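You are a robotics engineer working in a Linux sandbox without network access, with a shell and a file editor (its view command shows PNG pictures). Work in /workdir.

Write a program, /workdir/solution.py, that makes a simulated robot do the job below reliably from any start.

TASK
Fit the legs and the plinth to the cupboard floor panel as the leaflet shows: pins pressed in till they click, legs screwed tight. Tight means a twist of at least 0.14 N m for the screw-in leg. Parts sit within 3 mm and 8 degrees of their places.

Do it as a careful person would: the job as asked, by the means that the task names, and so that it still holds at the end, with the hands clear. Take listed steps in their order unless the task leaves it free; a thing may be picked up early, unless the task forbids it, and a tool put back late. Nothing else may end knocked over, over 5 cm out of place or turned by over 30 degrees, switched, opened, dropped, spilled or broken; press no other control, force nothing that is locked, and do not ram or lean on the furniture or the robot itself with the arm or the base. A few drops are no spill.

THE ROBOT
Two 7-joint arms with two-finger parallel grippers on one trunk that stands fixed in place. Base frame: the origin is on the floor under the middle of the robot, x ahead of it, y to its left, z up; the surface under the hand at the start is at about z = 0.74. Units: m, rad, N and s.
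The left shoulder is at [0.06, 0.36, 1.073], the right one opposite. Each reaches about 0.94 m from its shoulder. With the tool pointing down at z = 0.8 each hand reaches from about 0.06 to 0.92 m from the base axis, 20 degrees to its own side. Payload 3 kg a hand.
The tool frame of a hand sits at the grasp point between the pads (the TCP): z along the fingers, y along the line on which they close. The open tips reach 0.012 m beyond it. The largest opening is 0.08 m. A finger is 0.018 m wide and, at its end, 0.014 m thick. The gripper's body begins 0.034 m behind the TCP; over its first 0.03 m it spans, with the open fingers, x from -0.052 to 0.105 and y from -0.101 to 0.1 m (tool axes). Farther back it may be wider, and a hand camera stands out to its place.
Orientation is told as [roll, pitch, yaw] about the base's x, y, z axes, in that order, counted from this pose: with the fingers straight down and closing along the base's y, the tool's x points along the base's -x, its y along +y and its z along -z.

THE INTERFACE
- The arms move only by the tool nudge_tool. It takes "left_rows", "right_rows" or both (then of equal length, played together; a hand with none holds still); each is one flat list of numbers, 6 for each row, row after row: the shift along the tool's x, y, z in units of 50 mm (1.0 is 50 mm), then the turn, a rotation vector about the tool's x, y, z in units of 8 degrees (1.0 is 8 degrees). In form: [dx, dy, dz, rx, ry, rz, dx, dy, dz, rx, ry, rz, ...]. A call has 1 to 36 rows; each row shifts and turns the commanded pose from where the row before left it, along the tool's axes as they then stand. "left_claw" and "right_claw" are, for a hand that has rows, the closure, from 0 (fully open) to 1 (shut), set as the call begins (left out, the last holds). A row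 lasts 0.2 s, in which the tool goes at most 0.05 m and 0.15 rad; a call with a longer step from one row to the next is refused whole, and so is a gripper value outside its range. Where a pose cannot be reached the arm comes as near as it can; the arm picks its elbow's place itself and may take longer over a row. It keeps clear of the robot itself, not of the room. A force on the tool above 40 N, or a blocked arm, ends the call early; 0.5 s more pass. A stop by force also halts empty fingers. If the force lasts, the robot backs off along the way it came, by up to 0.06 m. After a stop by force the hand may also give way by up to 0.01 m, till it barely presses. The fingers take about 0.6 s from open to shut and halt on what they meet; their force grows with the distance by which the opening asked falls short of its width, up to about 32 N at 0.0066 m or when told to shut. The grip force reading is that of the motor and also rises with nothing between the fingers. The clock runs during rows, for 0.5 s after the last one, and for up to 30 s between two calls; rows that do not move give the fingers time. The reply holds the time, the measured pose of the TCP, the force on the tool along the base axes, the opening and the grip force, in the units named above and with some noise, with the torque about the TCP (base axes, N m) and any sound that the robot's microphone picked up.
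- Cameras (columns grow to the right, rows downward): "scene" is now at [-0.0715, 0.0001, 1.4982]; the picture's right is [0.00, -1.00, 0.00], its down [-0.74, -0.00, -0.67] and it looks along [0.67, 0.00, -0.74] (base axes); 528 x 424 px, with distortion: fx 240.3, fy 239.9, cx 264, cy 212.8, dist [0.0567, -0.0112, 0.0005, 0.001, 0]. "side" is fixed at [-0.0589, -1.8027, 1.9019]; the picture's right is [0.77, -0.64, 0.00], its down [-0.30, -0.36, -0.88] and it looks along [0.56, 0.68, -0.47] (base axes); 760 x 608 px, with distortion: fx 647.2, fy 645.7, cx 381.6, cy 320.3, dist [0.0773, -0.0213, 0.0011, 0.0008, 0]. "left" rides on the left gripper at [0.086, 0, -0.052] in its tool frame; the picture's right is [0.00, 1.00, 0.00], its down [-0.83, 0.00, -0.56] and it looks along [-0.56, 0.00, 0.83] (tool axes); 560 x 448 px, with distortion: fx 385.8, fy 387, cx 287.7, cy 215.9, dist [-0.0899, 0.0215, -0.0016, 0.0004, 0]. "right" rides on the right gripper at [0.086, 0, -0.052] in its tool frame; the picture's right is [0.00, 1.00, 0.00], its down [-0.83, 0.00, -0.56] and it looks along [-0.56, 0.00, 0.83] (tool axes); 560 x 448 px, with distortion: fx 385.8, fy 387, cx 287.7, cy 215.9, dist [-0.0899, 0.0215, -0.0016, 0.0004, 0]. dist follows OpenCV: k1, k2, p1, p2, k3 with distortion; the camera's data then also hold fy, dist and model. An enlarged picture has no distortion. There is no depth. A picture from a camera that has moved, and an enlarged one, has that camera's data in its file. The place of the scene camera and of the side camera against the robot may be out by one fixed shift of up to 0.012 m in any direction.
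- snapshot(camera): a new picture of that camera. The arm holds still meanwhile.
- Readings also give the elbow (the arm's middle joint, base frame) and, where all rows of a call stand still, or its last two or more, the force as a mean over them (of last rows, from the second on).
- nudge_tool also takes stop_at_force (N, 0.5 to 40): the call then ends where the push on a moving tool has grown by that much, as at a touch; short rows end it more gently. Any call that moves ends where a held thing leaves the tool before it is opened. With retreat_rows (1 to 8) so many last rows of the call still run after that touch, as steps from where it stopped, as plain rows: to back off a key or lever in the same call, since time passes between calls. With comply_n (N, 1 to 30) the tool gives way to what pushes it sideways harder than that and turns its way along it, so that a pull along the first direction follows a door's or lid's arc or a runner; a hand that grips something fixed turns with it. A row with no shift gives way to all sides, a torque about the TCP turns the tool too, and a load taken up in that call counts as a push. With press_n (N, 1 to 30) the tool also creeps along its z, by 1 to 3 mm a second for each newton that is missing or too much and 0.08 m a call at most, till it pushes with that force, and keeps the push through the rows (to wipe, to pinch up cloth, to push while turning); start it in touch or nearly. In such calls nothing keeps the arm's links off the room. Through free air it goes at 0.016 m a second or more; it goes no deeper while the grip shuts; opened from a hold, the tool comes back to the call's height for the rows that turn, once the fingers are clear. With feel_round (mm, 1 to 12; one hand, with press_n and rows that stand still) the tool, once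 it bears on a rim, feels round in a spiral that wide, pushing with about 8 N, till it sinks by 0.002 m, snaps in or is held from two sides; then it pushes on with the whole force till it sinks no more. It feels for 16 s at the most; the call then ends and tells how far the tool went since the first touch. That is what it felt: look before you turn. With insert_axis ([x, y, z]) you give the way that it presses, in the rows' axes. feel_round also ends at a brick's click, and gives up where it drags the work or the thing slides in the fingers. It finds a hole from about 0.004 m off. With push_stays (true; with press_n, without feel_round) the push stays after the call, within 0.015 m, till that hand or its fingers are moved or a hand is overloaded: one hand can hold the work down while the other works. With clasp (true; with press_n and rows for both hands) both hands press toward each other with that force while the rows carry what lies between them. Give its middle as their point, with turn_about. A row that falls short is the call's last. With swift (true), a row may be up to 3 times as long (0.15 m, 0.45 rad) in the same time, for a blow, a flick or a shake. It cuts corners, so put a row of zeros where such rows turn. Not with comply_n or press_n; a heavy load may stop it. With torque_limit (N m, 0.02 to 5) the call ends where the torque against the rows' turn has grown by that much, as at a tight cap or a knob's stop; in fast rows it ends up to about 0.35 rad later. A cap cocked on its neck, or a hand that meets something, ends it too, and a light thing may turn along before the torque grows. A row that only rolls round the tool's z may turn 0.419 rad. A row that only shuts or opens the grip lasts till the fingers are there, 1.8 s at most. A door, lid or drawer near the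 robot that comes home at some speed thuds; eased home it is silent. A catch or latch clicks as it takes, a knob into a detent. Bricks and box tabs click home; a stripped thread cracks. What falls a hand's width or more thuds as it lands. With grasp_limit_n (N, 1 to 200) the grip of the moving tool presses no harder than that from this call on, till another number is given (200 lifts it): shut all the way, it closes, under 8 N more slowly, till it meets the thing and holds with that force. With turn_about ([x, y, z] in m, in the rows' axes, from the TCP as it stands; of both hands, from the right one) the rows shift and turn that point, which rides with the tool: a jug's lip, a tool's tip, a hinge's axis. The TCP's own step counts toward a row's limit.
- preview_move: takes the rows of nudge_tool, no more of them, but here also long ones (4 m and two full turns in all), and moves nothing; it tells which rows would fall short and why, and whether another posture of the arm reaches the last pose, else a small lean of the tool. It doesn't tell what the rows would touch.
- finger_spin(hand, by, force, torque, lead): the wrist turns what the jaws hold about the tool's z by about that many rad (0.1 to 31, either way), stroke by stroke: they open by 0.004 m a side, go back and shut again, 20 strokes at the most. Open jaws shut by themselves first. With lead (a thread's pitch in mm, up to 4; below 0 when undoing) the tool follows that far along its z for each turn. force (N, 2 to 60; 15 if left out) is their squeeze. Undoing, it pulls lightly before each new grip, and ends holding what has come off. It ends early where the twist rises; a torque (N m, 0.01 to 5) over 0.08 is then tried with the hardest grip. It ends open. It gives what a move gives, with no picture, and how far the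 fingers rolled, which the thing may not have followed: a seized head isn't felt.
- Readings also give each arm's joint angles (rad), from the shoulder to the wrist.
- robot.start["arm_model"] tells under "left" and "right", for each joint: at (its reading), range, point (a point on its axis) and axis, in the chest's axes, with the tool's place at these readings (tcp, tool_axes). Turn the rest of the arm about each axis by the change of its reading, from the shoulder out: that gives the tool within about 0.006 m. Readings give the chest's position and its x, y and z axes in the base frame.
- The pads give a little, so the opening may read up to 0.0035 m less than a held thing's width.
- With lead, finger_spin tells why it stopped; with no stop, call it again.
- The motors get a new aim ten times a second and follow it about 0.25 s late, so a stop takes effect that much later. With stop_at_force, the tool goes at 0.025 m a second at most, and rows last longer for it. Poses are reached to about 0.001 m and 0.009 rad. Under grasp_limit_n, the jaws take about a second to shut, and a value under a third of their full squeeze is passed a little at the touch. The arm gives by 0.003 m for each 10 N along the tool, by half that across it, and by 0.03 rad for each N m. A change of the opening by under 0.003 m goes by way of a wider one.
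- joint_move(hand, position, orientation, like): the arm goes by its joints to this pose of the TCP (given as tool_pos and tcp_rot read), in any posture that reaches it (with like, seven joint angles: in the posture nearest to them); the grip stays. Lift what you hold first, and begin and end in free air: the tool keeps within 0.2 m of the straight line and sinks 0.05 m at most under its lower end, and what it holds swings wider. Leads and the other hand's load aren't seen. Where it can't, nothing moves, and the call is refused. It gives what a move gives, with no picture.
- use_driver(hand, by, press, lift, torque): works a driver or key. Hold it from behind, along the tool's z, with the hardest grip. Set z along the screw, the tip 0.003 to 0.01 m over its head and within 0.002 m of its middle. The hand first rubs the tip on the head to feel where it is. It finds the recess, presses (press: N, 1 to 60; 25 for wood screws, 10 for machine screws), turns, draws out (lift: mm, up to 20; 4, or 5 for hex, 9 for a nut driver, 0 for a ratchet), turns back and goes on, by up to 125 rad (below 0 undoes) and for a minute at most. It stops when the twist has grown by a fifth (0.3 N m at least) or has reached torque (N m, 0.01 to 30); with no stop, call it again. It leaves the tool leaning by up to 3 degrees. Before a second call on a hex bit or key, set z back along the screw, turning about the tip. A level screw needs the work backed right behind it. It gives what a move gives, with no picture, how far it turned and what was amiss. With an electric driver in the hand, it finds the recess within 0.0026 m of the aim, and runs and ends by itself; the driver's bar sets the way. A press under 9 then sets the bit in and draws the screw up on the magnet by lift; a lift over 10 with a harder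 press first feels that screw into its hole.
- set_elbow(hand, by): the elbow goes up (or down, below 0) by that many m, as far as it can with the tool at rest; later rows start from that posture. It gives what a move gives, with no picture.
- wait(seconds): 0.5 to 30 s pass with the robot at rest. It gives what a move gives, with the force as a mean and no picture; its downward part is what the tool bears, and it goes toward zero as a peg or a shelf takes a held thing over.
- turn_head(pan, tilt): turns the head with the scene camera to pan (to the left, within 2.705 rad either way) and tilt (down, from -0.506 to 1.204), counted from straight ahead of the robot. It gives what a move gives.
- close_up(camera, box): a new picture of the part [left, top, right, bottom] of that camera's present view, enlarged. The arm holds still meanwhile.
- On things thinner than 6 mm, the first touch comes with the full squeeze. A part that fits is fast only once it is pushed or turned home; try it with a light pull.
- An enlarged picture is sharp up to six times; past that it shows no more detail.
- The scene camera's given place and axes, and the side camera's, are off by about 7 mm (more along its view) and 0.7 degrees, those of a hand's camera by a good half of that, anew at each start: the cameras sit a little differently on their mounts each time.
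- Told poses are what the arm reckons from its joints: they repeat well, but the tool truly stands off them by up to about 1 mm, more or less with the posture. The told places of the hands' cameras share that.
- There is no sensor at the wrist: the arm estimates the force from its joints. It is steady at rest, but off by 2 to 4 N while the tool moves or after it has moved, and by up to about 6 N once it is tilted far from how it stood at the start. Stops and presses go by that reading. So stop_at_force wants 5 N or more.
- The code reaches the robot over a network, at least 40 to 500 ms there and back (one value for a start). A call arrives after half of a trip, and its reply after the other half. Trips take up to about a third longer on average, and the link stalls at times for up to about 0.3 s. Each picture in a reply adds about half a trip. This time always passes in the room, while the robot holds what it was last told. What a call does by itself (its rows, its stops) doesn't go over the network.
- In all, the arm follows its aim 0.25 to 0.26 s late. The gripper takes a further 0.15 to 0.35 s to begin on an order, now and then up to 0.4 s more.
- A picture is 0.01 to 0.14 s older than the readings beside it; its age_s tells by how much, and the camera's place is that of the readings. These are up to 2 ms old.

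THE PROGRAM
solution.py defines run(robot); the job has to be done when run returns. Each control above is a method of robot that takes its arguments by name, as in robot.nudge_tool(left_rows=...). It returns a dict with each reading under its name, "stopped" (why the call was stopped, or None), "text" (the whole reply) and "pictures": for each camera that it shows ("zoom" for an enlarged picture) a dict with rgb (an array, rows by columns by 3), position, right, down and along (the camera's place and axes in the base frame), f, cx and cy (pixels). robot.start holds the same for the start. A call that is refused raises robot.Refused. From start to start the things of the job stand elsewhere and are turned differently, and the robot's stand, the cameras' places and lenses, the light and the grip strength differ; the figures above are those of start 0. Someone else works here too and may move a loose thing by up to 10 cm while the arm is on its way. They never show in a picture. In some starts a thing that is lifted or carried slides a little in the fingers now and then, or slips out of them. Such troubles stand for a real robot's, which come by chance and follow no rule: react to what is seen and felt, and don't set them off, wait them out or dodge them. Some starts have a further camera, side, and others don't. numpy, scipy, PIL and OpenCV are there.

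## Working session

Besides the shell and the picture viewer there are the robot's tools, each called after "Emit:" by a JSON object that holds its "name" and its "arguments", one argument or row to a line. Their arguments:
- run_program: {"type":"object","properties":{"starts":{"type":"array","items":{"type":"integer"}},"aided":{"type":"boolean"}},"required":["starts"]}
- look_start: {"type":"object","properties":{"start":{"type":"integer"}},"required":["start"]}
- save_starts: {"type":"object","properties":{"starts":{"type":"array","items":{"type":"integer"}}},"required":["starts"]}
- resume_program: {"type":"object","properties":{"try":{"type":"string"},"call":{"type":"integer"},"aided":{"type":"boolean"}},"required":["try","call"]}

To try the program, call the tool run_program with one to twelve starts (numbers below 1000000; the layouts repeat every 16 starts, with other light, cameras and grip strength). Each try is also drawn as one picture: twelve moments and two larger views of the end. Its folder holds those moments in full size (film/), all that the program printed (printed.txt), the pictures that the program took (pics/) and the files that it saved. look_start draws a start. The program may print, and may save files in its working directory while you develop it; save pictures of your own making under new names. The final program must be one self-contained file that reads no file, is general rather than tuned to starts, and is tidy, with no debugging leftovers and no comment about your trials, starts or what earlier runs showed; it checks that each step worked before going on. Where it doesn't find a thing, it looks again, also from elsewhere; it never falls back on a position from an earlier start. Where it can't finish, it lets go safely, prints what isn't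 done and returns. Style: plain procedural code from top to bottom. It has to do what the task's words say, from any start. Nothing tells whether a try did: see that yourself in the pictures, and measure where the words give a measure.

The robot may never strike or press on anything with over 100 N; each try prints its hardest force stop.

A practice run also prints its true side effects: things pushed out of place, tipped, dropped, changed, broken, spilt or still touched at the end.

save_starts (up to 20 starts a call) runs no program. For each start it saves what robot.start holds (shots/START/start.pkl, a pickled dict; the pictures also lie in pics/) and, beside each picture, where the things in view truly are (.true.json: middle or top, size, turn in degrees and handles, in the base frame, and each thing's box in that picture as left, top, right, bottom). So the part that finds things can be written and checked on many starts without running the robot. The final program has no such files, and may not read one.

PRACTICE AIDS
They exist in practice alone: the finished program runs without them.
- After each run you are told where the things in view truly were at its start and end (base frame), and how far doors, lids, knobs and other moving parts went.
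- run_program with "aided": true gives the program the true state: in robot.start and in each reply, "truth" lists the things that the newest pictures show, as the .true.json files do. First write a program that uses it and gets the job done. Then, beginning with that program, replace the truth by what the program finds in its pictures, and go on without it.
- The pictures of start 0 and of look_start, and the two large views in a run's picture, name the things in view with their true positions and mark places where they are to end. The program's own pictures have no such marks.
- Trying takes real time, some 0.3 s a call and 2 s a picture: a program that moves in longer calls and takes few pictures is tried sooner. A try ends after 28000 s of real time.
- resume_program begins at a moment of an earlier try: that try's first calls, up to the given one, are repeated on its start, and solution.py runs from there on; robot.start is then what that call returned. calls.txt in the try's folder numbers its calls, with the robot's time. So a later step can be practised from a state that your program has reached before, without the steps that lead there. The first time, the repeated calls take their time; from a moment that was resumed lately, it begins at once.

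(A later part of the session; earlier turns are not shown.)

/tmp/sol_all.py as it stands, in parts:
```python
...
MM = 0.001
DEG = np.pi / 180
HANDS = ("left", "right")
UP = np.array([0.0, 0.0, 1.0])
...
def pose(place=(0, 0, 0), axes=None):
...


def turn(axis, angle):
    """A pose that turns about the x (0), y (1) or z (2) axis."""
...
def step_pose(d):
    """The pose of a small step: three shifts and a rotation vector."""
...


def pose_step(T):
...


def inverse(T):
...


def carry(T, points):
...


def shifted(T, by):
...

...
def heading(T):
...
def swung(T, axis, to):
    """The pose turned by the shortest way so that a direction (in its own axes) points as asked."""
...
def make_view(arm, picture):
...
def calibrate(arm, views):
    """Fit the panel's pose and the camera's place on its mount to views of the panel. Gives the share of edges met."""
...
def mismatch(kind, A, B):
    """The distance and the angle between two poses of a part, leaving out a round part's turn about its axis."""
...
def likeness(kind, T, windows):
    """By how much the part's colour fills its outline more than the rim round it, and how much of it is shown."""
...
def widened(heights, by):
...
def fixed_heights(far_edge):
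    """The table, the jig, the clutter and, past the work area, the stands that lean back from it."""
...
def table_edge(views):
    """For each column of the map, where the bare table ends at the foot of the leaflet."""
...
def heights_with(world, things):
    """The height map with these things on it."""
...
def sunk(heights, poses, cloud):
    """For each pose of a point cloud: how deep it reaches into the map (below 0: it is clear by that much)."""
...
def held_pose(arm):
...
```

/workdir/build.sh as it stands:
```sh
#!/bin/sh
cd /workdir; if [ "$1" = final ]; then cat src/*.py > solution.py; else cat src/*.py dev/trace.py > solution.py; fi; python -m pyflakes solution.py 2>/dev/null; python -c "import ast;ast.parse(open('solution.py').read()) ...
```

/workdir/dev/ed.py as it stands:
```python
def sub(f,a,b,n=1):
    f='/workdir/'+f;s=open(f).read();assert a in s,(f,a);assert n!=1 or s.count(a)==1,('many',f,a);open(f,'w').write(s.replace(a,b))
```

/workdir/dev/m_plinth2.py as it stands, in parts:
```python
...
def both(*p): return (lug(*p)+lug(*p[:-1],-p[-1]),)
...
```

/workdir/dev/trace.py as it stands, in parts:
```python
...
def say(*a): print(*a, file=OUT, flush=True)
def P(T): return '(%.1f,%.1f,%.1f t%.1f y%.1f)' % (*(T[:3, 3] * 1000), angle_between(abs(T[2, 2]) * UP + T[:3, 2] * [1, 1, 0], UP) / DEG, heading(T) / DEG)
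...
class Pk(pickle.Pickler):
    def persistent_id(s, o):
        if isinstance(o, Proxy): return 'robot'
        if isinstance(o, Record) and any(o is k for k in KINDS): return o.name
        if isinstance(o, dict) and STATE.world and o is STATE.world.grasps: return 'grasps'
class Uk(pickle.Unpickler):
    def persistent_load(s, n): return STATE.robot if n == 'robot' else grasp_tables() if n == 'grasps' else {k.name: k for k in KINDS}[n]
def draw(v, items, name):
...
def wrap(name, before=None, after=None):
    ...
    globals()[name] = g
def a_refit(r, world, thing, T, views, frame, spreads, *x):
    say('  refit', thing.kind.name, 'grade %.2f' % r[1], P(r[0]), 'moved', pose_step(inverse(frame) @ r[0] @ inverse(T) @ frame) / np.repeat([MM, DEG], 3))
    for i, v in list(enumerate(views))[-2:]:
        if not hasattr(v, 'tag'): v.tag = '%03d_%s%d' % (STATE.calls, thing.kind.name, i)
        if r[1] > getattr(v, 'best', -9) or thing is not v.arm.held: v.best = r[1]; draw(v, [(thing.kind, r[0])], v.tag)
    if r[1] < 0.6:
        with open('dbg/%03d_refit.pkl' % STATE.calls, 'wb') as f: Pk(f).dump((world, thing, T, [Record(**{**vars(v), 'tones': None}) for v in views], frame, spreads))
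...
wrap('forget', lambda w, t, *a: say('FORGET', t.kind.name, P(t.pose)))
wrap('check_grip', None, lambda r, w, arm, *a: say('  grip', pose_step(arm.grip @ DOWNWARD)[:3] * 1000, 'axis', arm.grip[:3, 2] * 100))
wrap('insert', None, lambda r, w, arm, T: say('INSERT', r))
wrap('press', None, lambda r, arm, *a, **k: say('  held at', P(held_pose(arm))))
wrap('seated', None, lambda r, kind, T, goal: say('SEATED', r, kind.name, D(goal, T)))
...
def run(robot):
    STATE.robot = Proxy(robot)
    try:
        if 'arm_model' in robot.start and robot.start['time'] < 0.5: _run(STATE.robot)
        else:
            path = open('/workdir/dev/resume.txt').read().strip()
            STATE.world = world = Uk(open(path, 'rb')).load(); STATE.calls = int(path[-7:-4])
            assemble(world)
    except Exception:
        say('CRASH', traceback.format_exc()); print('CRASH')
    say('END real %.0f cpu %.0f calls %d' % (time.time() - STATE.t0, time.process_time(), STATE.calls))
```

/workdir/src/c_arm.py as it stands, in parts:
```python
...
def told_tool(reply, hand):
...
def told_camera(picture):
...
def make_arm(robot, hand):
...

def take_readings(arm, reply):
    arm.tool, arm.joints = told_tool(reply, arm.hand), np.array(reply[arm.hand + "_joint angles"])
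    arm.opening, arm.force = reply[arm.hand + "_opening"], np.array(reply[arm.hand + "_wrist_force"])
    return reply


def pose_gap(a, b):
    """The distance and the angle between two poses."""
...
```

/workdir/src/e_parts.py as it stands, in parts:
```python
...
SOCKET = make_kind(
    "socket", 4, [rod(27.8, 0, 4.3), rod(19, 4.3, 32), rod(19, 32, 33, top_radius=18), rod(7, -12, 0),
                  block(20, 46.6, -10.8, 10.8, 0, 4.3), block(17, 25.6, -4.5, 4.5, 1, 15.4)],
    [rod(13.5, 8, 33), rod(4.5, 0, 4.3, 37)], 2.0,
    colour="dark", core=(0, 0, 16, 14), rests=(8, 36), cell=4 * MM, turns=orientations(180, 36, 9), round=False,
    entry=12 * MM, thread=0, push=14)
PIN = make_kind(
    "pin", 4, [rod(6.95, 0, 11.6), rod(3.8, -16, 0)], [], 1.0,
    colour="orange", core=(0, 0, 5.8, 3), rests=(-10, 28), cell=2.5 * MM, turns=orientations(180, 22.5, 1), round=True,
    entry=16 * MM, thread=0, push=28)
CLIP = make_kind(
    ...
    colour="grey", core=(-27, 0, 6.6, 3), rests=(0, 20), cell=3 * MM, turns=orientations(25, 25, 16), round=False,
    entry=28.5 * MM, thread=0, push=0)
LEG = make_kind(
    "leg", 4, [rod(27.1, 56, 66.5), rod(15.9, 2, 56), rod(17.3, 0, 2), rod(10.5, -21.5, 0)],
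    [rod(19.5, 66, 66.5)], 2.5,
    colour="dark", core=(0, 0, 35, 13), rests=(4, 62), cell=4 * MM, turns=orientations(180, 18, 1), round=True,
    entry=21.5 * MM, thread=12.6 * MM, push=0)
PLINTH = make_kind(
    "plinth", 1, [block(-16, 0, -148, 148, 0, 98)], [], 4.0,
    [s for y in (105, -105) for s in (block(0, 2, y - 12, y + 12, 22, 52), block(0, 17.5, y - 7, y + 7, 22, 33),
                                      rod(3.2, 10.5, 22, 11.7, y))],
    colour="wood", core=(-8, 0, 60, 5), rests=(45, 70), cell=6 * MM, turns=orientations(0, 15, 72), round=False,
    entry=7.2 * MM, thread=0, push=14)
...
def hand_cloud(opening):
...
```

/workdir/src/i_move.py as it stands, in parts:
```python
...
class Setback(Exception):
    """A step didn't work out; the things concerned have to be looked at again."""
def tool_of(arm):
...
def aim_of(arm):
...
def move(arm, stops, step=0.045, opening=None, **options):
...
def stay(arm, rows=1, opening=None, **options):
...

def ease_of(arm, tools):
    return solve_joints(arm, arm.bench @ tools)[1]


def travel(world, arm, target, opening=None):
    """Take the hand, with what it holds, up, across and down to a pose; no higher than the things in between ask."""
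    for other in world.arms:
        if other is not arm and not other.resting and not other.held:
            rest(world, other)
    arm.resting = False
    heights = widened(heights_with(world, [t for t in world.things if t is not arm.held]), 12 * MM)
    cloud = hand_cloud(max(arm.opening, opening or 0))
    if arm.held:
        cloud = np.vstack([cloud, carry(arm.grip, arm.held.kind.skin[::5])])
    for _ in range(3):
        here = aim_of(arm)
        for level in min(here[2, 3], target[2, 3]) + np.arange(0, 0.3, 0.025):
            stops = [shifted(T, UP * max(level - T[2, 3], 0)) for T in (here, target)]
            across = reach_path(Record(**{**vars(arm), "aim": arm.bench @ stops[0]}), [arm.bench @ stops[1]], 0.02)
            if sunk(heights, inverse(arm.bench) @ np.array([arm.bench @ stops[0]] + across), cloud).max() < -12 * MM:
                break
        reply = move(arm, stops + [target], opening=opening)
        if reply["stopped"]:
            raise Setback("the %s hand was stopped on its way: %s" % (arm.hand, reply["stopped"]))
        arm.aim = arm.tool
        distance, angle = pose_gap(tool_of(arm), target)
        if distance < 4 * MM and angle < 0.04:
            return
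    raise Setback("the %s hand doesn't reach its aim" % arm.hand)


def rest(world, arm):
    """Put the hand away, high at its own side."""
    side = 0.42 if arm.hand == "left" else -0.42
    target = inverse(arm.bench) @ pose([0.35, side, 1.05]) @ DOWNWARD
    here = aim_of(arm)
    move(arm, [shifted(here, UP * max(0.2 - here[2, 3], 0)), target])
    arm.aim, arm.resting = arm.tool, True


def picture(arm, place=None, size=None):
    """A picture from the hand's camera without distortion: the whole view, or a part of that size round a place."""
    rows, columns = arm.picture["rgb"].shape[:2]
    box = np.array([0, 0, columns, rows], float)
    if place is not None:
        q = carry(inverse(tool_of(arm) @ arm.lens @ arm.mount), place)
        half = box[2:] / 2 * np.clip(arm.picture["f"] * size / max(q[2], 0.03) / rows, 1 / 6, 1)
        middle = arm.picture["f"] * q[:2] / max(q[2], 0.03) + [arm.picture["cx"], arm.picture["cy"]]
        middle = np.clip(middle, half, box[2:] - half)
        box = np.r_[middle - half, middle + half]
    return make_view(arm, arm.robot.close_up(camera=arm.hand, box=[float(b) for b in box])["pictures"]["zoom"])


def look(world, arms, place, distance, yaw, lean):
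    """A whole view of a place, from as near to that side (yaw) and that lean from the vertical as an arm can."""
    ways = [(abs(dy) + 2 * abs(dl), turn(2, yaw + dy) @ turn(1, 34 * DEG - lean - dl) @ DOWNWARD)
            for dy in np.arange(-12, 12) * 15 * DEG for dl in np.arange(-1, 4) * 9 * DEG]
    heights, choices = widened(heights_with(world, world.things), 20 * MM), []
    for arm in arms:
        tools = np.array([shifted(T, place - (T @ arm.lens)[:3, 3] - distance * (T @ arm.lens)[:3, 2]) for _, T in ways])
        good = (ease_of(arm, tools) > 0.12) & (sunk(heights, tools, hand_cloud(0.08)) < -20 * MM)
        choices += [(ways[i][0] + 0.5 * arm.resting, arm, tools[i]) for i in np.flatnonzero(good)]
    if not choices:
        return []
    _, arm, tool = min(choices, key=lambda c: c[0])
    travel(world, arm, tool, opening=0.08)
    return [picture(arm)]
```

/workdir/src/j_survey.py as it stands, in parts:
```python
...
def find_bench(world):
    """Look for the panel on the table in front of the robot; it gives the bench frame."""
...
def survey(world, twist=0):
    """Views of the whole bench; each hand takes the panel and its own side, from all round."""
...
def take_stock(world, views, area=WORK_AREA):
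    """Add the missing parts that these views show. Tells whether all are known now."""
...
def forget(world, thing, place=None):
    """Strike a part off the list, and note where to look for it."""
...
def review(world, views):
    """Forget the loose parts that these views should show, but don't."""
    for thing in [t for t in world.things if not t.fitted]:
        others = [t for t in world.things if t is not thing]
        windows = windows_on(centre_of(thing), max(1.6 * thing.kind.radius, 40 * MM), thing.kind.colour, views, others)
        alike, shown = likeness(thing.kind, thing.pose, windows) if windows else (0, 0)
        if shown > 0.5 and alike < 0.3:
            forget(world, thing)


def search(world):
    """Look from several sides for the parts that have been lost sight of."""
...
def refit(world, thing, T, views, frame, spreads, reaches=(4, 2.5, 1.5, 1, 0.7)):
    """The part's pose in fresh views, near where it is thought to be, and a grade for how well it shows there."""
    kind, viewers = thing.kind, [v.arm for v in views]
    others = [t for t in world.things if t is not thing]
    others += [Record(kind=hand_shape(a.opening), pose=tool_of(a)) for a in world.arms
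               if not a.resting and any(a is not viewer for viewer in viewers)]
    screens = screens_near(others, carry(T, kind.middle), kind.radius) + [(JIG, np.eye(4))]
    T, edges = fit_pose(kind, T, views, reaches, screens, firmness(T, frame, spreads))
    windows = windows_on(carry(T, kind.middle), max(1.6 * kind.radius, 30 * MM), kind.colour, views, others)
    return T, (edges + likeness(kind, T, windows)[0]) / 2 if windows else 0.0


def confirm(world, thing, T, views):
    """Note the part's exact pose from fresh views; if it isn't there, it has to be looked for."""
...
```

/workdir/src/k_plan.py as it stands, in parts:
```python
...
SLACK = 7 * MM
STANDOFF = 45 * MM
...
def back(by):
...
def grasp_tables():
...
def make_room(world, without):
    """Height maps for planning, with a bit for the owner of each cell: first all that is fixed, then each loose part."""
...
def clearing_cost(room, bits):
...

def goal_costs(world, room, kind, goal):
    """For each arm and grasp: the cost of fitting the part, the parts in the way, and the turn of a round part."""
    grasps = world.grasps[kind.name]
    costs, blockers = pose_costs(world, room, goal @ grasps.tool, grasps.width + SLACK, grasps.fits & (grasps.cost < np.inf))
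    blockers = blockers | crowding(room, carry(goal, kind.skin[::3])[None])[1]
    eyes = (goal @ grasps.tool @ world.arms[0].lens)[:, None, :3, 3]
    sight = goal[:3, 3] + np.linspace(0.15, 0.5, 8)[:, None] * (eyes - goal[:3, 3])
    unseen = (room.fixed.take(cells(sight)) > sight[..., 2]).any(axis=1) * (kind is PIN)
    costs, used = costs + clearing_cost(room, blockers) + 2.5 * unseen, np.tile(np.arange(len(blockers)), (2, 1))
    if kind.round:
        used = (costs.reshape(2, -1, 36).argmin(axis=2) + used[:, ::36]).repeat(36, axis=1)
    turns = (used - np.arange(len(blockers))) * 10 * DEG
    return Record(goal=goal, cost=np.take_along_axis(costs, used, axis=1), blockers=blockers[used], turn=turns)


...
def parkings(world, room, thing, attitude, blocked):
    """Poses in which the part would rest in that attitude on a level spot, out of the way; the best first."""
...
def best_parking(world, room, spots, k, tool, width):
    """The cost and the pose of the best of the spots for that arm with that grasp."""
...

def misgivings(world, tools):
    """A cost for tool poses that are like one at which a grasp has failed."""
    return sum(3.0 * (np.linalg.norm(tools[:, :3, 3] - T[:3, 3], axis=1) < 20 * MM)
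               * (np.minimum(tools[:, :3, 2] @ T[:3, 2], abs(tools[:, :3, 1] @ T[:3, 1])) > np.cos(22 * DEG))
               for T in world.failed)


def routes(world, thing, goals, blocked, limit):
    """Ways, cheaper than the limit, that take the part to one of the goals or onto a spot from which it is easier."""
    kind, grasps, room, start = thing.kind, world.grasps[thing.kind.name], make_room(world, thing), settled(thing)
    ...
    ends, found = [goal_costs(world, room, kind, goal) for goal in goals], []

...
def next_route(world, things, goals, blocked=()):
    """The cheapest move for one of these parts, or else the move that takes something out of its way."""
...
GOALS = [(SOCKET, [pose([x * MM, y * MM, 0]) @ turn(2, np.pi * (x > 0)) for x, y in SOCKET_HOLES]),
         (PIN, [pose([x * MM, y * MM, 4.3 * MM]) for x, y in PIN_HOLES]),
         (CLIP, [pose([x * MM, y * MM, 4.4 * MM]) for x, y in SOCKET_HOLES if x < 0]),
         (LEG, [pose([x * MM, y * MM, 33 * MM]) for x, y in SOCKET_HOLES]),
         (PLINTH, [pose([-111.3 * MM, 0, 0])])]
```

View /workdir/v/o.png

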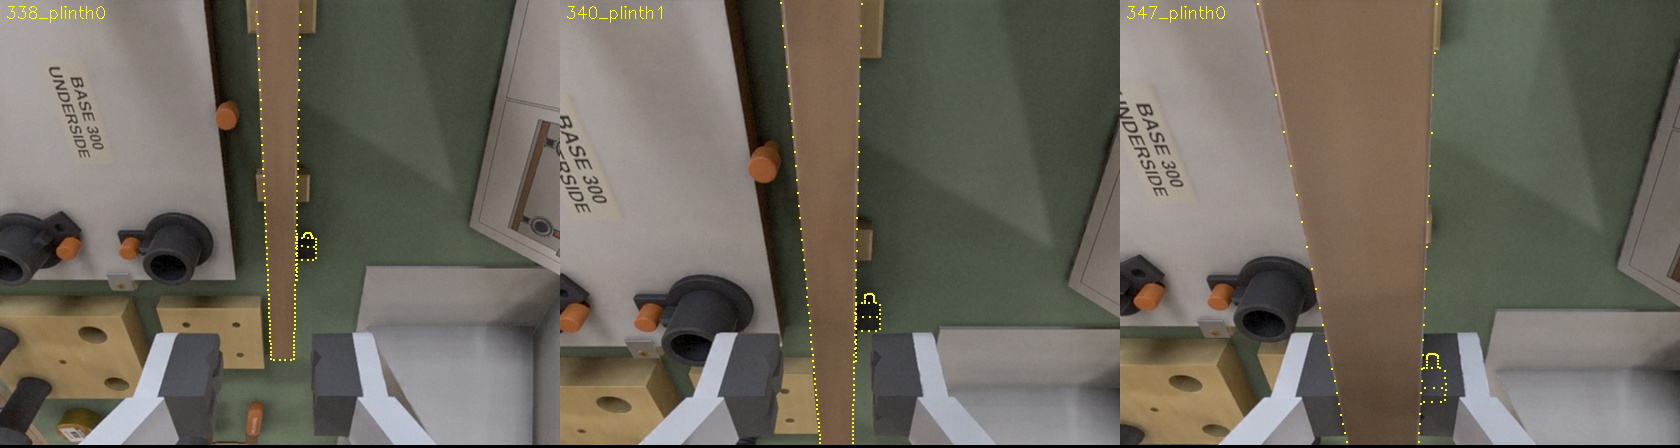

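```bash
cd /workdir; cat > /tmp/e1.py <<'EOF'
import sys; sys.path.insert(0,'/workdir/dev')
from ed import sub
sub('src/c_arm.py','''    arm.opening, arm.force = reply[arm.hand + "_opening"], np.array(reply[arm.hand + "_wrist_force"])
    return reply
''','''    arm.opening, arm.force = reply[arm.hand + "_opening"], np.array(reply[arm.hand + "_wrist_force"])
    if arm.held:
        arm.held.pose = inverse(arm.bench) @ arm.tool @ arm.grip
    return reply
''')
sub('src/i_move.py','''def ease_of(arm, tools):''','''def glide(arm, stops, step=0.045, opening=None):
    """A move through free air that ends at rest; there the tool shows how far the reckoned aim has drifted."""
    reply = move(arm, list(stops) + [stops[-1]], step, opening)
    distance, angle = pose_gap(arm.aim, arm.tool)
    share = 1 if distance > 1.5 * MM or angle > 0.015 else 0.4
    arm.aim = arm.aim @ step_pose(share * pose_step(inverse(arm.aim) @ arm.tool))
    if reply["stopped"]:
        raise Setback("the %s hand was stopped on its way: %s" % (arm.hand, reply["stopped"]))


def settle(arm, target):
    """Go the last short way to a pose, and make up for what is left over."""
    for _ in range(4):
        glide(arm, [target], 0.02)
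        distance, angle = pose_gap(tool_of(arm), target)
        if distance < 0.6 * MM and angle < 0.009:
            break


def ease_of(arm, tools):''')
sub('src/i_move.py','''def travel(world, arm, target, opening=None):''','''def obstacles(world, arm, margin):
    """The heights that this hand has to clear: the parts, and the other hand if it holds one."""
    hands = [Record(kind=Record(skin=hand_cloud(a.opening)), pose=tool_of(a)) for a in world.arms if a is not arm and a.held]
    return widened(heights_with(world, [t for t in world.things if t is not arm.held] + hands), margin)


def travel(world, arm, target, opening=None):''')
sub('src/i_move.py','''    heights = widened(heights_with(world, [t for t in world.things if t is not arm.held]), 12 * MM)
    cloud = hand_cloud(max(arm.opening, opening or 0))
''','''    heights, cloud = obstacles(world, arm, 12 * MM), hand_cloud(max(arm.opening, opening or 0))
''')
sub('src/i_move.py','''        reply = move(arm, stops + [target], opening=opening)
        if reply["stopped"]:
            raise Setback("the %s hand was stopped on its way: %s" % (arm.hand, reply["stopped"]))
        arm.aim = arm.tool
''','''        glide(arm, stops + [target], opening=opening)
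''')
sub('src/i_move.py','''    move(arm, [shifted(here, UP * max(0.2 - here[2, 3], 0)), target])
    arm.aim, arm.resting = arm.tool, True
''','''    glide(arm, [shifted(here, UP * max(0.2 - here[2, 3], 0)), target])
    arm.resting = True
''')
sub('src/i_move.py','''    return make_view(arm, arm.robot.close_up(camera=arm.hand, box=[float(b) for b in box])["pictures"]["zoom"])''',
'''    reply = take_readings(arm, arm.robot.close_up(camera=arm.hand, box=[float(b) for b in box]))
    return make_view(arm, reply["pictures"]["zoom"])''')
sub('src/i_move.py','''    heights, choices = widened(heights_with(world, world.things), 20 * MM), []
    for arm in arms:
''','''    choices = []
    for arm in arms:
''')
sub('src/i_move.py','''(sunk(heights, tools, hand_cloud(0.08)) < -20 * MM)''','''(sunk(obstacles(world, arm, 20 * MM), tools, hand_cloud(0.08)) < -20 * MM)''')
sub('src/j_survey.py','''    for thing in [t for t in world.things if not t.fitted]:''','''    for thing in [t for t in world.things if not t.fitted and all(t is not arm.held for arm in world.arms)]:''')
sub('src/j_survey.py','''    return T, (edges + likeness(kind, T, windows)[0]) / 2 if windows else 0.0''','''    alike, shown = likeness(kind, T, windows) if windows else (0, 0)
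    weight = min(shown / 0.3, 1)
    return T, (edges + weight * alike) / (1 + weight)''')
sub('src/k_plan.py','''    costs, used = costs + clearing_cost(room, blockers) + 2.5 * unseen, np.tile(np.arange(len(blockers)), (2, 1))
''','''    costs = costs + clearing_cost(room, blockers) + 2.5 * unseen + misgivings(world, goal @ grasps.tool)
    used = np.tile(np.arange(len(blockers)), (2, 1))
''')
s=open('/workdir/src/k_plan.py').read()
i=s.index('def misgivings'); j=s.index('def routes')
m=s[i:j]; s=s[:i]+s[j:]
i=s.index('def goal_costs'); s=s[:i]+m.replace('a grasp has failed','a grasp or a fit has failed')+s[i:]
open('/workdir/src/k_plan.py','w').write(s)
EOF
python /tmp/e1.py
cat > src/l_hand.py <<'EOF'
# ---------------------------------------------------------------- taking, passing and putting down

def other_arm(world, arm):
    return world.arms[arm is world.arms[0]]


def close_view(arm, kind, T):
    return picture(arm, carry(T, kind.middle), 2 * kind.radius + 30 * MM)


def keep_hold(world, arm):
    """If the part has left the fingers, it has to be looked for below the hand."""
    if arm.opening < arm.width - 4 * MM:
        thing, arm.held = arm.held, None
        forget(world, thing, tool_of(arm)[:3, 3])
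        raise Setback("a %s has slipped out of the %s hand" % (thing.kind.name, arm.hand))


def measure_grip(world, arm, more_views=()):
    """See how the part sits in the fingers; it may have slid along the pads or turned between them."""
    thing = arm.held
    views = [close_view(arm, thing.kind, thing.pose)] + list(more_views)
    keep_hold(world, arm)
    tool = tool_of(arm)
    best, grade = refit(world, thing, thing.pose, views, tool, (0.7, 0.7, 0.7, 0.3, 1, 1), (2.5, 1.5, 1, 0.7))
    slides = [(0, 0, 0), (0, 6, 0), (5, 0, 0), (-5, 0, 0), (0, 0, 15), (0, 0, -15)][:1 if grade > 0.7 else 6]
    fits = [refit(world, thing, tool @ pose([x * MM, 0, z * MM]) @ turn(1, tilt * DEG) @ arm.grip, views, tool,
                  (5, 0.7, 5, 0.5, 10, 5), (8, 6, 4, 2.5, 1.5, 1, 0.7)) for x, z, tilt in slides]
    best, grade = max([(best, grade + 0.04)] + fits, key=lambda fit: fit[1])
    if grade > 0.45:
        thing.pose, arm.grip = best, inverse(tool) @ best
    return grade > 0.45


def check_grip(world, arm, more_views=()):
    if not measure_grip(world, arm, more_views):
        raise Setback("the %s isn't seen properly in the %s hand" % (arm.held.kind.name, arm.hand))


def close_in(world, arm, thing, T, n):
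    """From the standoff, go in with grasp number n and shut the fingers on the part."""
    grasps = world.grasps[thing.kind.name]
    target = T @ grasps.approach[n]
    settle(arm, target @ back(STANDOFF))
    for short, step in ((8 * MM, 0.01), (0, 0.005)):
        move(arm, [target @ back(short)], step, stop_at_force=9)
        if pose_gap(tool_of(arm), target @ back(short))[0] > 2.5 * MM:
            break
    else:
        stay(arm, opening=0)
        if -3.5 * MM < arm.opening - grasps.width[n] < 2 * MM:
            offset = pose_step(inverse(tool_of(arm)) @ target) * [1, 0, 1, 0, 1, 1]
            arm.held, arm.width, arm.grip = thing, arm.opening, step_pose(offset) @ inverse(grasps.tool[n])
            return
        stay(arm, opening=grasps.opening[n])
    world.failed.append(target)
    move(arm, [target @ back(STANDOFF)], 0.015)
    raise Setback("the %s hand got no hold of a %s" % (arm.hand, thing.kind.name))


def pick_up(world, route):
    arm, thing, n, T = route.arm, route.thing, route.grasp, route.start
    kind, grasps = thing.kind, world.grasps[thing.kind.name]
    standoff = grasps.approach[n] @ back(STANDOFF)
    travel(world, arm, shifted(T @ standoff, 0.07 * UP), grasps.opening[n])
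    views = [picture(arm)]
    review(world, views)
    if world.trails:
        raise Setback("something has been moved")
    T = confirm(world, thing, T, views)
    glide(arm, [T @ standoff], 0.02)
    thing.origin = T = confirm(world, thing, T, views + [close_view(arm, kind, T)])
    try:
        close_in(world, arm, thing, T, n)
    except Setback:
        forget(world, thing)
        raise
    here = aim_of(arm)
    out = UP if T[2, 2] > 0.995 or kind is PLINTH else -here[:3, 2]
    reply = move(arm, [shifted(here, 32 * MM * out)], 0.008, stop_at_force=16)
    keep_hold(world, arm)
    if reply["stopped"]:
        world.failed.append(here)
        move(arm, [here], 0.008, stop_at_force=10)
        let_go(arm)
        forget(world, thing)
        raise Setback("a %s doesn't come free" % kind.name)
    glide(arm, [shifted(here, 32 * MM * out + 30 * MM * UP)], 0.02)
    check_grip(world, arm)


def let_go(arm, slack=SLACK):
    """Open the fingers a little and draw them back."""
    arm.held = None
    stay(arm, 2, min(arm.width + slack + 1 * MM, 0.08))
    glide(arm, [aim_of(arm) @ back(STANDOFF)], 0.012)


def hand_over(world, route):
    """Pass the part to the other hand, which takes it in a better way."""
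    giver, taker, thing = route.arm, other_arm(world, route.arm), route.thing
    grasps, m = world.grasps[thing.kind.name], route.second
    travel(world, giver, route.meeting @ inverse(giver.grip))
    check_grip(world, giver)
    T, views = thing.pose, []
    travel(world, taker, T @ grasps.tool[m] @ back(0.1), grasps.width[m] + 2 * SLACK)
    for distance in (0.08, STANDOFF):
        glide(taker, [T @ grasps.tool[m] @ back(distance)], 0.02)
        views.append(close_view(taker, thing.kind, T))
        T, grade = refit(world, thing, T, views, T, (2, 2, 2, 1.5, 1.5, 1.5))
    stay(giver)
    keep_hold(world, giver)
    if grade < 0.45:
        raise Setback("the %s hand doesn't see the %s that it is to take" % (taker.hand, thing.kind.name))
    close_in(world, taker, thing, T, m)
    let_go(giver, 2 * SLACK)
    glide(giver, [aim_of(giver) @ back(0.055)], 0.03)
    rest(world, giver)
    check_grip(world, taker)
    return taker


def unload(arm, idle):
    """Ease off till the hand barely presses; idle is the force that is read in free air."""
    for _ in range(3):
        if arm.force[2] - idle[2] > 4:
            move(arm, [shifted(aim_of(arm), (arm.force[2] - idle[2] - 2) / 1.9 * MM * UP)])


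def set_down(world, arm, spot):
    thing = arm.held
    travel(world, arm, shifted(spot, 16 * MM * UP) @ inverse(arm.grip))
    deeper = 2.5 * MM if measure_grip(world, arm) else 10 * MM
    settle(arm, shifted(spot, 8 * MM * UP) @ inverse(arm.grip))
    idle = arm.force
    move(arm, [shifted(spot, -deeper * UP) @ inverse(arm.grip)], 0.003, stop_at_force=5)
    unload(arm, idle)
    keep_hold(world, arm)
    thing.moves += 1
    let_go(arm)
    confirm(world, thing, spot, [close_view(arm, thing.kind, spot)])


def lay_aside(world, arm):
    """Put the held part down on a free spot: standing if the grip allows it, else as it lay."""
    room = make_room(world, arm.held)
    for attitude in (np.eye(4), pose(axes=arm.held.origin[:3, :3])):
        spots = parkings(world, room, arm.held, attitude, ())
        spot = best_parking(world, room, spots, HANDS.index(arm.hand), inverse(arm.grip), arm.width)[1]
        if spot is not None:
            return set_down(world, arm, spot)
    set_down(world, arm, arm.held.origin)


# ---------------------------------------------------------------- fitting the parts

def seated(kind, T, goal):
    distance, angle = mismatch(kind, T, goal)
    return distance < 2.5 * MM and angle < 6 * DEG


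def socket_under(world, place, views):
    """The socket at a place, with its pose brought up to date; till it is pinned it may have been turned."""
    socket = min((t for t in world.things if t.kind is SOCKET and t.fitted), key=lambda t: pose_gap(t.pose, place)[0])
    fits = [refit(world, socket, socket.pose @ turn(2, twist * DEG), views, socket.pose, (1, 1, 0.5, 0.3, 0.3, 2))
            for twist in (0, 9, -9, 18, -18, 27, -27)]
    T, grade = max([(fits[0][0], fits[0][1] + 0.04)] + fits[1:], key=lambda fit: fit[1])
    if grade > 0.5:
        socket.pose = T
    if not seated(SOCKET, socket.pose, socket.goal):
        socket.fitted = False
        raise Setback("a socket has turned out of its place")
    return socket


def line_up(world, arm, target):
    """Hold the part over its place and look at both. Gives the target as its mouth lies, and as its seat lies."""
    kind, helper = arm.held.kind, other_arm(world, arm)
    above = shifted(target, (kind.entry + 8 * MM) * UP)
    travel(world, arm, above @ inverse(arm.grip))
    if kind is PLINTH:
        end = carry(above, [0, 0.1 if helper.hand == "left" else -0.1, 0.03])
        check_grip(world, arm, look(world, [helper], end, 0.28, np.sign(end[1]) * -70 * DEG, 48 * DEG))
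    else:
        check_grip(world, arm)
    if kind in (SOCKET, PLINTH):
        return target, target
    socket = socket_under(world, target, [picture(arm, target[:3, 3], 0.12)])
    off = (socket.pose[:3, 3] - socket.goal[:3, 3]) * [1, 1, 0]
    mouth = shifted(socket.goal, off) @ turn(2, heading(socket.pose) - heading(socket.goal)) @ inverse(socket.goal) @ target
    return mouth, shifted(mouth, target[:3, 3] + off - mouth[:3, 3])


def rise(arm, target):
    """How high the held part is over its seat."""
    return arm.held.pose[2, 3] - target[2, 3]


def press(arm, force, **options):
    """Push straight down with that force; gives the reply's text."""
    down = [float(x) for x in tool_of(arm)[:3, :3].T @ -UP]
    return stay(arm, 3, press_n=force, insert_axis=down, **options)["text"]


def insert(world, arm, target):
    """Lower the part into its place, feeling for the hole if it bears on the rim. Tells whether it went home."""
    kind = arm.held.kind
    mouth, target = line_up(world, arm, target)
    settle(arm, shifted(mouth, (kind.entry + 5 * MM) * UP) @ inverse(arm.grip))
    idle, seat, entered = arm.force, shifted(target, kind.thread * UP), (kind.entry - 2 * MM) * UP
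    stops = [shifted(mouth, entered), shifted(target, entered), shifted(seat, -3 * MM * UP)]
    heard = move(arm, [T @ inverse(arm.grip) for T in stops], 0.004, stop_at_force=7)["text"]
    height = np.inf
    while 5.5 * MM < rise(arm, seat) < height - 3 * MM and "snap" not in heard:
        height = rise(arm, seat)
        heard += press(arm, 14, feel_round=2.5)
        keep_hold(world, arm)
    if rise(arm, seat) < 5.5 * MM and "snap" not in heard:
        heard += press(arm, kind.push)
    unload(arm, idle)
    keep_hold(world, arm)
    if kind is PIN and "snap" not in heard:
        measure_grip(world, arm)
    if "snap" in heard or rise(arm, seat) < 2.3 * MM:
        return True
    move(arm, [shifted(aim_of(arm), (kind.entry + 8 * MM - rise(arm, target)) * UP)], 0.008, stop_at_force=20)
    return False


def screw_tight(arm, target):
    """Turn the leg down till the twist rises. Tells whether it is tight."""
    grasp = swung(tool_of(arm), UP, -UP)
    grasp[:2, 3] = arm.held.pose[:2, 3]
    distance, angle = pose_gap(grasp, tool_of(arm))
    if angle > 1.5 * DEG or distance > 1 * MM:
        stay(arm, opening=0.07)
        settle(arm, grasp)
    for _ in range(5):
        reply = take_readings(arm, arm.robot.finger_spin(hand=arm.hand, by=12, force=20, torque=0.25, lead=4))
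        arm.aim = arm.tool
        if reply["stopped"]:
            return "torque asked for" in reply["text"] and rise(arm, target) < 4 * MM
    return False


def fit(world, arm, route):
    """Put the held part into its place and see that it sits there."""
    thing, target = route.thing, route.target
    if not any(insert(world, arm, target) for _ in range(3)):
        world.failed.append(target @ inverse(arm.grip))
        raise Setback("a %s doesn't go into its place" % thing.kind.name)
    firm = thing.kind is not LEG or screw_tight(arm, target)
    let_go(arm, 2 * SLACK if thing.kind is LEG else SLACK)
    views = [close_view(arm, thing.kind, target)]
    glide(arm, [shifted(aim_of(arm), 0.06 * UP)])
    thing.goal = route.goal
    thing.fitted = seated(thing.kind, confirm(world, thing, target, views + [picture(arm)]), route.goal) and firm
    if not thing.fitted:
        raise Setback("a %s doesn't sit right" % thing.kind.name)


# ---------------------------------------------------------------- the job

def open_goals(world, goals):
    return [goal for goal in goals if not any(t.fitted and t.goal is goal for t in world.things)]


def recover(world):
    """After a setback: empty the hands with care, and look for what has gone astray."""
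    for arm in sorted(world.arms, key=lambda a: a.held is not None):
        take_readings(arm, world.robot.wait(seconds=0.5))
        if arm.held:
            keep_hold(world, arm)
            lay_aside(world, arm)
        elif not arm.resting:
            arm.aim = arm.tool
            glide(arm, [aim_of(arm) @ back(STANDOFF)], 0.02)
    search(world)


def advance(world, kind, goals):
    """One move toward the step of the leaflet that is due."""
    route = next_route(world, [t for t in world.things if t.kind is kind and not t.fitted], goals)
    if route is None:
        return False
    pick_up(world, route)
    arm = route.arm if route.meeting is None else hand_over(world, route)
    if route.goal is None:
        set_down(world, arm, route.target)
    else:
        fit(world, arm, route)
    return True


def set_up(robot):
    """Find the panel, the true places of the cameras, and the parts."""
    world = Record(robot=robot, arms=[make_arm(robot, hand) for hand in HANDS], things=[], trails=[], failed=[],
                   ground=fixed_heights(0.255), grasps=grasp_tables())
    find_bench(world)
    views = survey(world)
    for arm in world.arms:
        if calibrate(arm, [v for v in views if v.arm is arm]) < 0.45:
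            raise Setback("the panel's edges aren't seen clearly")
    world.ground = fixed_heights(table_edge(views))
    take_stock(world, views)
    return world


def assemble(world):
    setbacks, surveys = 0, 0
    for _ in range(80):
        due = [(kind, open_goals(world, goals)) for kind, goals in GOALS if open_goals(world, goals)]
        if not due or setbacks > 5:
            break
        try:
            if setbacks:
                recover(world)
            if not advance(world, *due[0]):
                surveys += 1
                if surveys > 2:
                    break
                world.things = [t for t in world.things if t.fitted]
                take_stock(world, survey(world, surveys * 40 * DEG))
            setbacks = 0
        except Setback as setback:
            print("Setback:", setback)
            setbacks += 1
    for arm in world.arms:
        rest(world, arm)
    for kind, goals in GOALS:
        if open_goals(world, goals):
            print("Not done: %d x %s" % (len(open_goals(world, goals)), kind.name))


def run(robot):
    assemble(set_up(robot))
EOF
cat > /tmp/e2.py <<'EOF'
import sys; sys.path.insert(0,'/workdir/dev')
from ed import sub
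sub('src/e_parts.py','entry=28.5 * MM, thread=0, push=0','entry=28.5 * MM, thread=0, push=8')
sub('src/e_parts.py','thread=12.6 * MM, push=0','thread=12.6 * MM, push=6')
sub('src/e_parts.py','entry=16 * MM, thread=0, push=28','entry=16 * MM, thread=0, push=26')
sub('dev/trace.py',"wrap('check_grip', None","wrap('measure_grip', None")
sub('dev/trace.py',"P(held_pose(arm))","P(arm.held.pose)")
sub('dev/trace.py',"        if isinstance(o, dict) and STATE.world","        for i, g in enumerate(g for _, gs in GOALS for g in gs):\n            if o is g: return str(i)\n        if isinstance(o, dict) and STATE.world")
sub('dev/trace.py',"return STATE.robot if n == 'robot' else","return [g for _, gs in GOALS for g in gs][int(n)] if n.isdigit() else STATE.robot if n == 'robot' else")
sub('dev/trace.py',"def a_refit(r, world, thing, T, views, frame, spreads, *x):\n","def a_refit(r, world, thing, T, views, frame, spreads, *x):\n    if thing.fitted and T is not thing.pose and mismatch(thing.kind, T, thing.pose)[1] > 0.01: return\n")
sub('dev/trace.py',"wrap('insert', None","wrap('line_up', None, lambda r, w, arm, T: say('  lineup mouth', P(r[0]), 'seat', P(r[1])))\nwrap('insert', None")
EOF
python /tmp/e2.py; ./build.sh; sed -n '/^def reach_path/,/^def as_rows/p' src/c_arm.py | tail -8
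```

```text
1884 solution.py
            path.append(step_pose(np.r_[tools[i, :3, 3] + s * shift, leans[i] + s * lean])
                        @ turn(2, yaws[i] + s * yaw) @ DOWNWARD)
        if i + 1 < len(stops) and count > 1:
            path.append(path[-1])
    return path


def as_rows(start, path):
```

Emit:
{"name": "run_program", "arguments": {
  "starts": [16,24]
}}

```text
start 16: the program ran to its end; ended at 17 s after 3 calls; force stops 0; side effects: none; picture: runs/016_start16/film.png
truly, at the start (base frame, m): leg socket middle [0.475, 0.336, 0.767], turned -86.0 degrees; leg socket middle [0.448, 0.205, 0.768], turned -38.0 degrees; leg socket middle [0.583, 0.334, 0.767], turned -93.0 degrees; leg socket middle [0.657, 0.234, 0.764], turned 33.0 degrees; grey ring clip middle [0.718, 0.361, 0.747], turned -75.0 degrees; grey ring clip middle [0.778, 0.248, 0.747], turned -137.0 degrees; short oak plinth middle [0.747, 0.03, 0.789], turned -90.0 degrees; orange locking pin middle [0.713, -0.109, 0.747], turned -94.0 degrees; orange locking pin middle [0.835, 0.063, 0.754], turned 147.0 degrees; orange locking pin middle [0.465, -0.33, 0.754], turned 150.0 degrees; orange locking pin middle [0.773, -0.15, 0.754], turned 134.0 degrees; screw-in leg middle [0.439, -0.046, 0.784], turned -172.0 degrees; screw-in leg middle [0.46, -0.275, 0.789], turned -90.0 degrees; screw-in leg middle [0.435, 0.079, 0.784], turned 5.0 degrees; screw-in leg middle [0.608, -0.288, 0.784], turned 81.0 degrees; oil bottle middle [0.62, -0.403, 0.753], turned -86.0 degrees
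truly, at the end (base frame, m): leg socket middle [0.475, 0.336, 0.767], turned -86.0 degrees; leg socket middle [0.448, 0.205, 0.768], turned -38.0 degrees; leg socket middle [0.583, 0.334, 0.767], turned -93.0 degrees; leg socket middle [0.657, 0.234, 0.764], turned 33.0 degrees; grey ring clip middle [0.718, 0.361, 0.747], turned -75.0 degrees; grey ring clip middle [0.778, 0.248, 0.747], turned -137.0 degrees; short oak plinth middle [0.747, 0.03, 0.789], turned -90.0 degrees; orange locking pin middle [0.713, -0.109, 0.747], turned -94.0 degrees; orange locking pin middle [0.835, 0.063, 0.754], turned 147.0 degrees; orange locking pin middle [0.465, -0.33, 0.754], turned 150.0 degrees; orange locking pin middle [0.773, -0.15, 0.754], turned 134.0 degrees; screw-in leg middle [0.439, -0.046, 0.784], turned -172.0 degrees; screw-in leg middle [0.46, -0.275, 0.789], turned -90.0 degrees; screw-in leg middle [0.435, 0.079, 0.784], turned 5.0 degrees; screw-in leg middle [0.608, -0.288, 0.784], turned 81.0 degrees; repair wax middle [0.46, -0.4, 0.751], turned -82.0 degrees
CRASH

start 24: the program ran to its end; ended at 16 s after 3 calls; force stops 0; side effects: none; picture: runs/016_start24/film.png
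truly, at the start (base frame, m): leg socket middle [0.376, -0.042, 0.762], turned -10.0 degrees; leg socket middle [0.387, 0.097, 0.768], turned 64.0 degrees; leg socket middle [0.532, 0.235, 0.767], turned -93.0 degrees; leg socket middle [0.622, 0.117, 0.761], turned -77.0 degrees; grey ring clip middle [0.638, 0.235, 0.747], turned 21.0 degrees; grey ring clip middle [0.749, 0.219, 0.747], turned 176.0 degrees; short oak plinth middle [0.697, -0.07, 0.789], turned -90.0 degrees; orange locking pin middle [0.376, -0.154, 0.754], turned -81.0 degrees; orange locking pin middle [0.726, -0.29, 0.754], turned -32.0 degrees; orange locking pin middle [0.58, -0.23, 0.754], turned 170.0 degrees; orange locking pin middle [0.696, -0.438, 0.754], turned -65.0 degrees; screw-in leg middle [0.41, -0.288, 0.789], turned -90.0 degrees; screw-in leg middle [0.41, -0.375, 0.789], turned -90.0 degrees; screw-in leg middle [0.5, -0.288, 0.789], turned -90.0 degrees; screw-in leg middle [0.5, -0.375, 0.789], turned -90.0 degrees; peg carton middle [0.49, -0.5, 0.753], turned -95.0 degrees
truly, at the end (base frame, m): leg socket middle [0.376, -0.042, 0.762], turned -10.0 degrees; leg socket middle [0.387, 0.097, 0.768], turned 64.0 degrees; leg socket middle [0.532, 0.235, 0.767], turned -93.0 degrees; leg socket middle [0.622, 0.117, 0.761], turned -77.0 degrees; grey ring clip middle [0.638, 0.235, 0.747], turned 21.0 degrees; grey ring clip middle [0.749, 0.219, 0.747], turned 176.0 degrees; short oak plinth middle [0.697, -0.07, 0.789], turned -90.0 degrees; orange locking pin middle [0.376, -0.154, 0.754], turned -81.0 degrees; orange locking pin middle [0.726, -0.29, 0.754], turned -32.0 degrees; orange locking pin middle [0.58, -0.23, 0.754], turned 170.0 degrees; orange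 locking pin middle [0.696, -0.438, 0.754], turned -65.0 degrees; screw-in leg middle [0.41, -0.288, 0.789], turned -90.0 degrees; screw-in leg middle [0.41, -0.375, 0.789], turned -90.0 degrees; screw-in leg middle [0.5, -0.288, 0.789], turned -90.0 degrees; screw-in leg middle [0.5, -0.375, 0.789], turned -90.0 degrees; repair wax middle [0.41, -0.5, 0.751], turned -82.0 degrees
CRASH
```

```bash
cd /workdir; tail -22 runs/016_start16/log.txt | cut -c1-200; grep -n "take_readings\|def " /workdir/dev/x_base.py | head -5
```

```text
  File "solution.py", line 1757, in set_up
    find_bench(world)
    ~~~~~~~~~~^^^^^^^
  File "solution.py", line 1839, in g
    r = f(*a, **k)
  File "solution.py", line 1057, in find_bench
    for view in look(world, world.arms[:1], np.zeros(3), 0.42, -100 * DEG, 0):
                ~~~~^^^^^^^^^^^^^^^^^^^^^^^^^^^^^^^^^^^^^^^^^^^^^^^^^^^^^^^^^
  File "solution.py", line 1047, in look
    return [picture(arm)]
            ~~~~~~~^^^^^
  File "solution.py", line 1030, in picture
    reply = take_readings(arm, arm.robot.close_up(camera=arm.hand, box=[float(b) for b in box]))
  File "solution.py", line 328, in take_readings
    arm.tool, arm.joints = told_tool(reply, arm.hand), np.array(reply[arm.hand + "_joint angles"])
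                           ~~~~~~~~~^^^^^^^^^^^^^^^^^
  File "solution.py", line 226, in told_tool
    axes = Rotation.from_euler("xyz", reply[hand + "_tcp_rot"]).as_matrix() @ DOWNWARD[:3, :3]
                                      ~~~~~^^^^^^^^^^^^^^^^^^^
KeyError: 'left_tcp_rot'

END real 18 cpu 10 calls 3
3:def say(*a): print(*a)
4:def mkview(arm,p):
9:def zoom(arm,t,size,tag=''):
17:def brief(arm,r,tag=''):
22:def go(arm,T,step=0.045,**kw):
```

```bash
cd /workdir; cat > /tmp/e.py <<'EOF'
import sys; sys.path.insert(0,'/workdir/dev')
from ed import sub
sub('src/c_arm.py','''def take_readings(arm, reply):
    arm.tool, arm.joints = told_tool(reply, arm.hand), np.array(reply[arm.hand + "_joint angles"])
    arm.opening, arm.force = reply[arm.hand + "_opening"], np.array(reply[arm.hand + "_wrist_force"])
    if arm.held:
        arm.held.pose = inverse(arm.bench) @ arm.tool @ arm.grip
    return reply
''','''def note_tool(arm, tool):
    arm.tool = tool
    if arm.held:
        arm.held.pose = inverse(arm.bench) @ tool @ arm.grip


def take_readings(arm, reply):
    note_tool(arm, told_tool(reply, arm.hand))
    arm.joints, arm.force = np.array(reply[arm.hand + "_joint angles"]), np.array(reply[arm.hand + "_wrist_force"])
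    arm.opening = reply[arm.hand + "_opening"]
    return reply
''')
sub('src/i_move.py','''    reply = take_readings(arm, arm.robot.close_up(camera=arm.hand, box=[float(b) for b in box]))
    return make_view(arm, reply["pictures"]["zoom"])''','''    zoom = arm.robot.close_up(camera=arm.hand, box=[float(b) for b in box])["pictures"]["zoom"]
    note_tool(arm, told_camera(zoom) @ inverse(arm.lens))
    return make_view(arm, zoom)''')
EOF
python /tmp/e.py; ./build.sh
```

```text
1890 solution.py
```

Emit:
{"name": "run_program", "arguments": {
  "starts": [16,24]
}}

```text
start 16: the program ran to its end; ended at 686 s after 267 calls; force stops 0; side effects: none; picture: runs/017_start16/film.png
truly, at the start (base frame, m): leg socket middle [0.475, 0.336, 0.767], turned -86.0 degrees; leg socket middle [0.448, 0.205, 0.768], turned -38.0 degrees; leg socket middle [0.583, 0.334, 0.767], turned -93.0 degrees; leg socket middle [0.657, 0.234, 0.764], turned 33.0 degrees; grey ring clip middle [0.718, 0.361, 0.747], turned -75.0 degrees; grey ring clip middle [0.778, 0.248, 0.747], turned -137.0 degrees; short oak plinth middle [0.747, 0.03, 0.789], turned -90.0 degrees; orange locking pin middle [0.713, -0.109, 0.747], turned -94.0 degrees; orange locking pin middle [0.835, 0.063, 0.754], turned 147.0 degrees; orange locking pin middle [0.465, -0.33, 0.754], turned 150.0 degrees; orange locking pin middle [0.773, -0.15, 0.754], turned 134.0 degrees; screw-in leg middle [0.439, -0.046, 0.784], turned -172.0 degrees; screw-in leg middle [0.46, -0.275, 0.789], turned -90.0 degrees; screw-in leg middle [0.435, 0.079, 0.784], turned 5.0 degrees; screw-in leg middle [0.608, -0.288, 0.784], turned 81.0 degrees; oil bottle middle [0.62, -0.403, 0.753], turned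 -86.0 degrees
truly, at the end (base frame, m): leg socket middle [0.54, 0.135, 0.769], turned -90.0 degrees; leg socket middle [0.644, -0.075, 0.769], turned 90.0 degrees; leg socket middle [0.643, 0.135, 0.769], turned 90.0 degrees; leg socket middle [0.531, 0.05, 0.78], turned -150.0 degrees; grey ring clip middle [0.718, 0.361, 0.747], turned -75.0 degrees; grey ring clip middle [0.778, 0.248, 0.747], turned -137.0 degrees; short oak plinth middle [0.747, 0.03, 0.789], turned -90.0 degrees; orange locking pin middle [0.713, -0.109, 0.747], turned -94.0 degrees; orange locking pin middle [0.465, -0.33, 0.754], turned 150.0 degrees; orange locking pin middle [0.773, -0.15, 0.754], turned 134.0 degrees; screw-in leg middle [0.439, -0.046, 0.784], turned -172.0 degrees; screw-in leg middle [0.46, -0.275, 0.789], turned -90.0 degrees; screw-in leg middle [0.435, 0.079, 0.784], turned 5.0 degrees; screw-in leg middle [0.608, -0.288, 0.784], turned 81.0 degrees; repair wax middle [0.46, -0.4, 0.751], turned -82.0 degrees; peg carton middle [0.54, -0.4, 0.753], turned -95.0 degrees
Setback: the socket isn't seen properly in the left hand
Setback: a socket isn't where it was
Setback: a socket isn't where it was
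Setback: a socket isn't where it was
Setback: a socket isn't where it was
Setback: a socket isn't where it was
Setback: a socket isn't where it was
Setback: a socket isn't where it was
Setback: a socket isn't where it was
Not done: 1 x socket
Not done: 4 x pin
Not done: 2 x clip
Not done: 4 x leg
Not done: 1 x plinth

start 24: the program ran to its end; ended at 1804 s after 631 calls; force stops 0; side effects: grid leaflet was pushed out of place; picture: runs/017_start24/film.png
truly, at the start (base frame, m): leg socket middle [0.376, -0.042, 0.762], turned -10.0 degrees; leg socket middle [0.387, 0.097, 0.768], turned 64.0 degrees; leg socket middle [0.532, 0.235, 0.767], turned -93.0 degrees; leg socket middle [0.622, 0.117, 0.761], turned -77.0 degrees; grey ring clip middle [0.638, 0.235, 0.747], turned 21.0 degrees; grey ring clip middle [0.749, 0.219, 0.747], turned 176.0 degrees; short oak plinth middle [0.697, -0.07, 0.789], turned -90.0 degrees; orange locking pin middle [0.376, -0.154, 0.754], turned -81.0 degrees; orange locking pin middle [0.726, -0.29, 0.754], turned -32.0 degrees; orange locking pin middle [0.58, -0.23, 0.754], turned 170.0 degrees; orange locking pin middle [0.696, -0.438, 0.754], turned -65.0 degrees; screw-in leg middle [0.41, -0.288, 0.789], turned -90.0 degrees; screw-in leg middle [0.41, -0.375, 0.789], turned -90.0 degrees; screw-in leg middle [0.5, -0.288, 0.789], turned -90.0 degrees; screw-in leg middle [0.5, -0.375, 0.789], turned -90.0 degrees; peg carton middle [0.49, -0.5, 0.753], turned -95.0 degrees
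truly, at the end (base frame, m): leg socket middle [0.556, -0.217, 0.78], turned 104.0 degrees; leg socket middle [0.489, 0.035, 0.769], turned -89.0 degrees; leg socket middle [0.594, 0.035, 0.769], turned 90.0 degrees; leg socket middle [0.489, -0.175, 0.769], turned -90.0 degrees; grey ring clip middle [0.468, 0.034, 0.77], turned -89.0 degrees; grey ring clip middle [0.468, -0.175, 0.77], turned -90.0 degrees; short oak plinth middle [0.697, -0.07, 0.789], turned -90.0 degrees; orange locking pin middle [0.566, 0.035, 0.761], turned 117.0 degrees; orange locking pin middle [0.517, 0.035, 0.761], turned 166.0 degrees; orange locking pin middle [0.517, -0.175, 0.761], turned -154.0 degrees; orange locking pin middle [0.56, -0.239, 0.754], turned 110.0 degrees; screw-in leg middle [0.63, -0.188, 0.786], turned 7.0 degrees; screw-in leg middle [0.553, -0.009, 0.779], turned -88.0 degrees; screw-in leg middle [0.511, -0.224, 0.783], turned 124.0 degrees; screw-in leg middle [0.662, -0.201, 0.761], turned -171.0 degrees; repair wax middle [0.41, -0.5, 0.751], turned -82.0 degrees
Setback: a pin isn't where it was
Setback: a pin isn't where it was
Setback: something has been moved
Setback: a clip isn't where it was
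Setback: a leg doesn't sit right
Setback: a leg isn't where it was
Setback: a leg isn't where it was
Setback: a leg isn't where it was
Setback: a leg isn't where it was
Setback: something has been moved
Not done: 4 x leg
Not done: 1 x plinth
```

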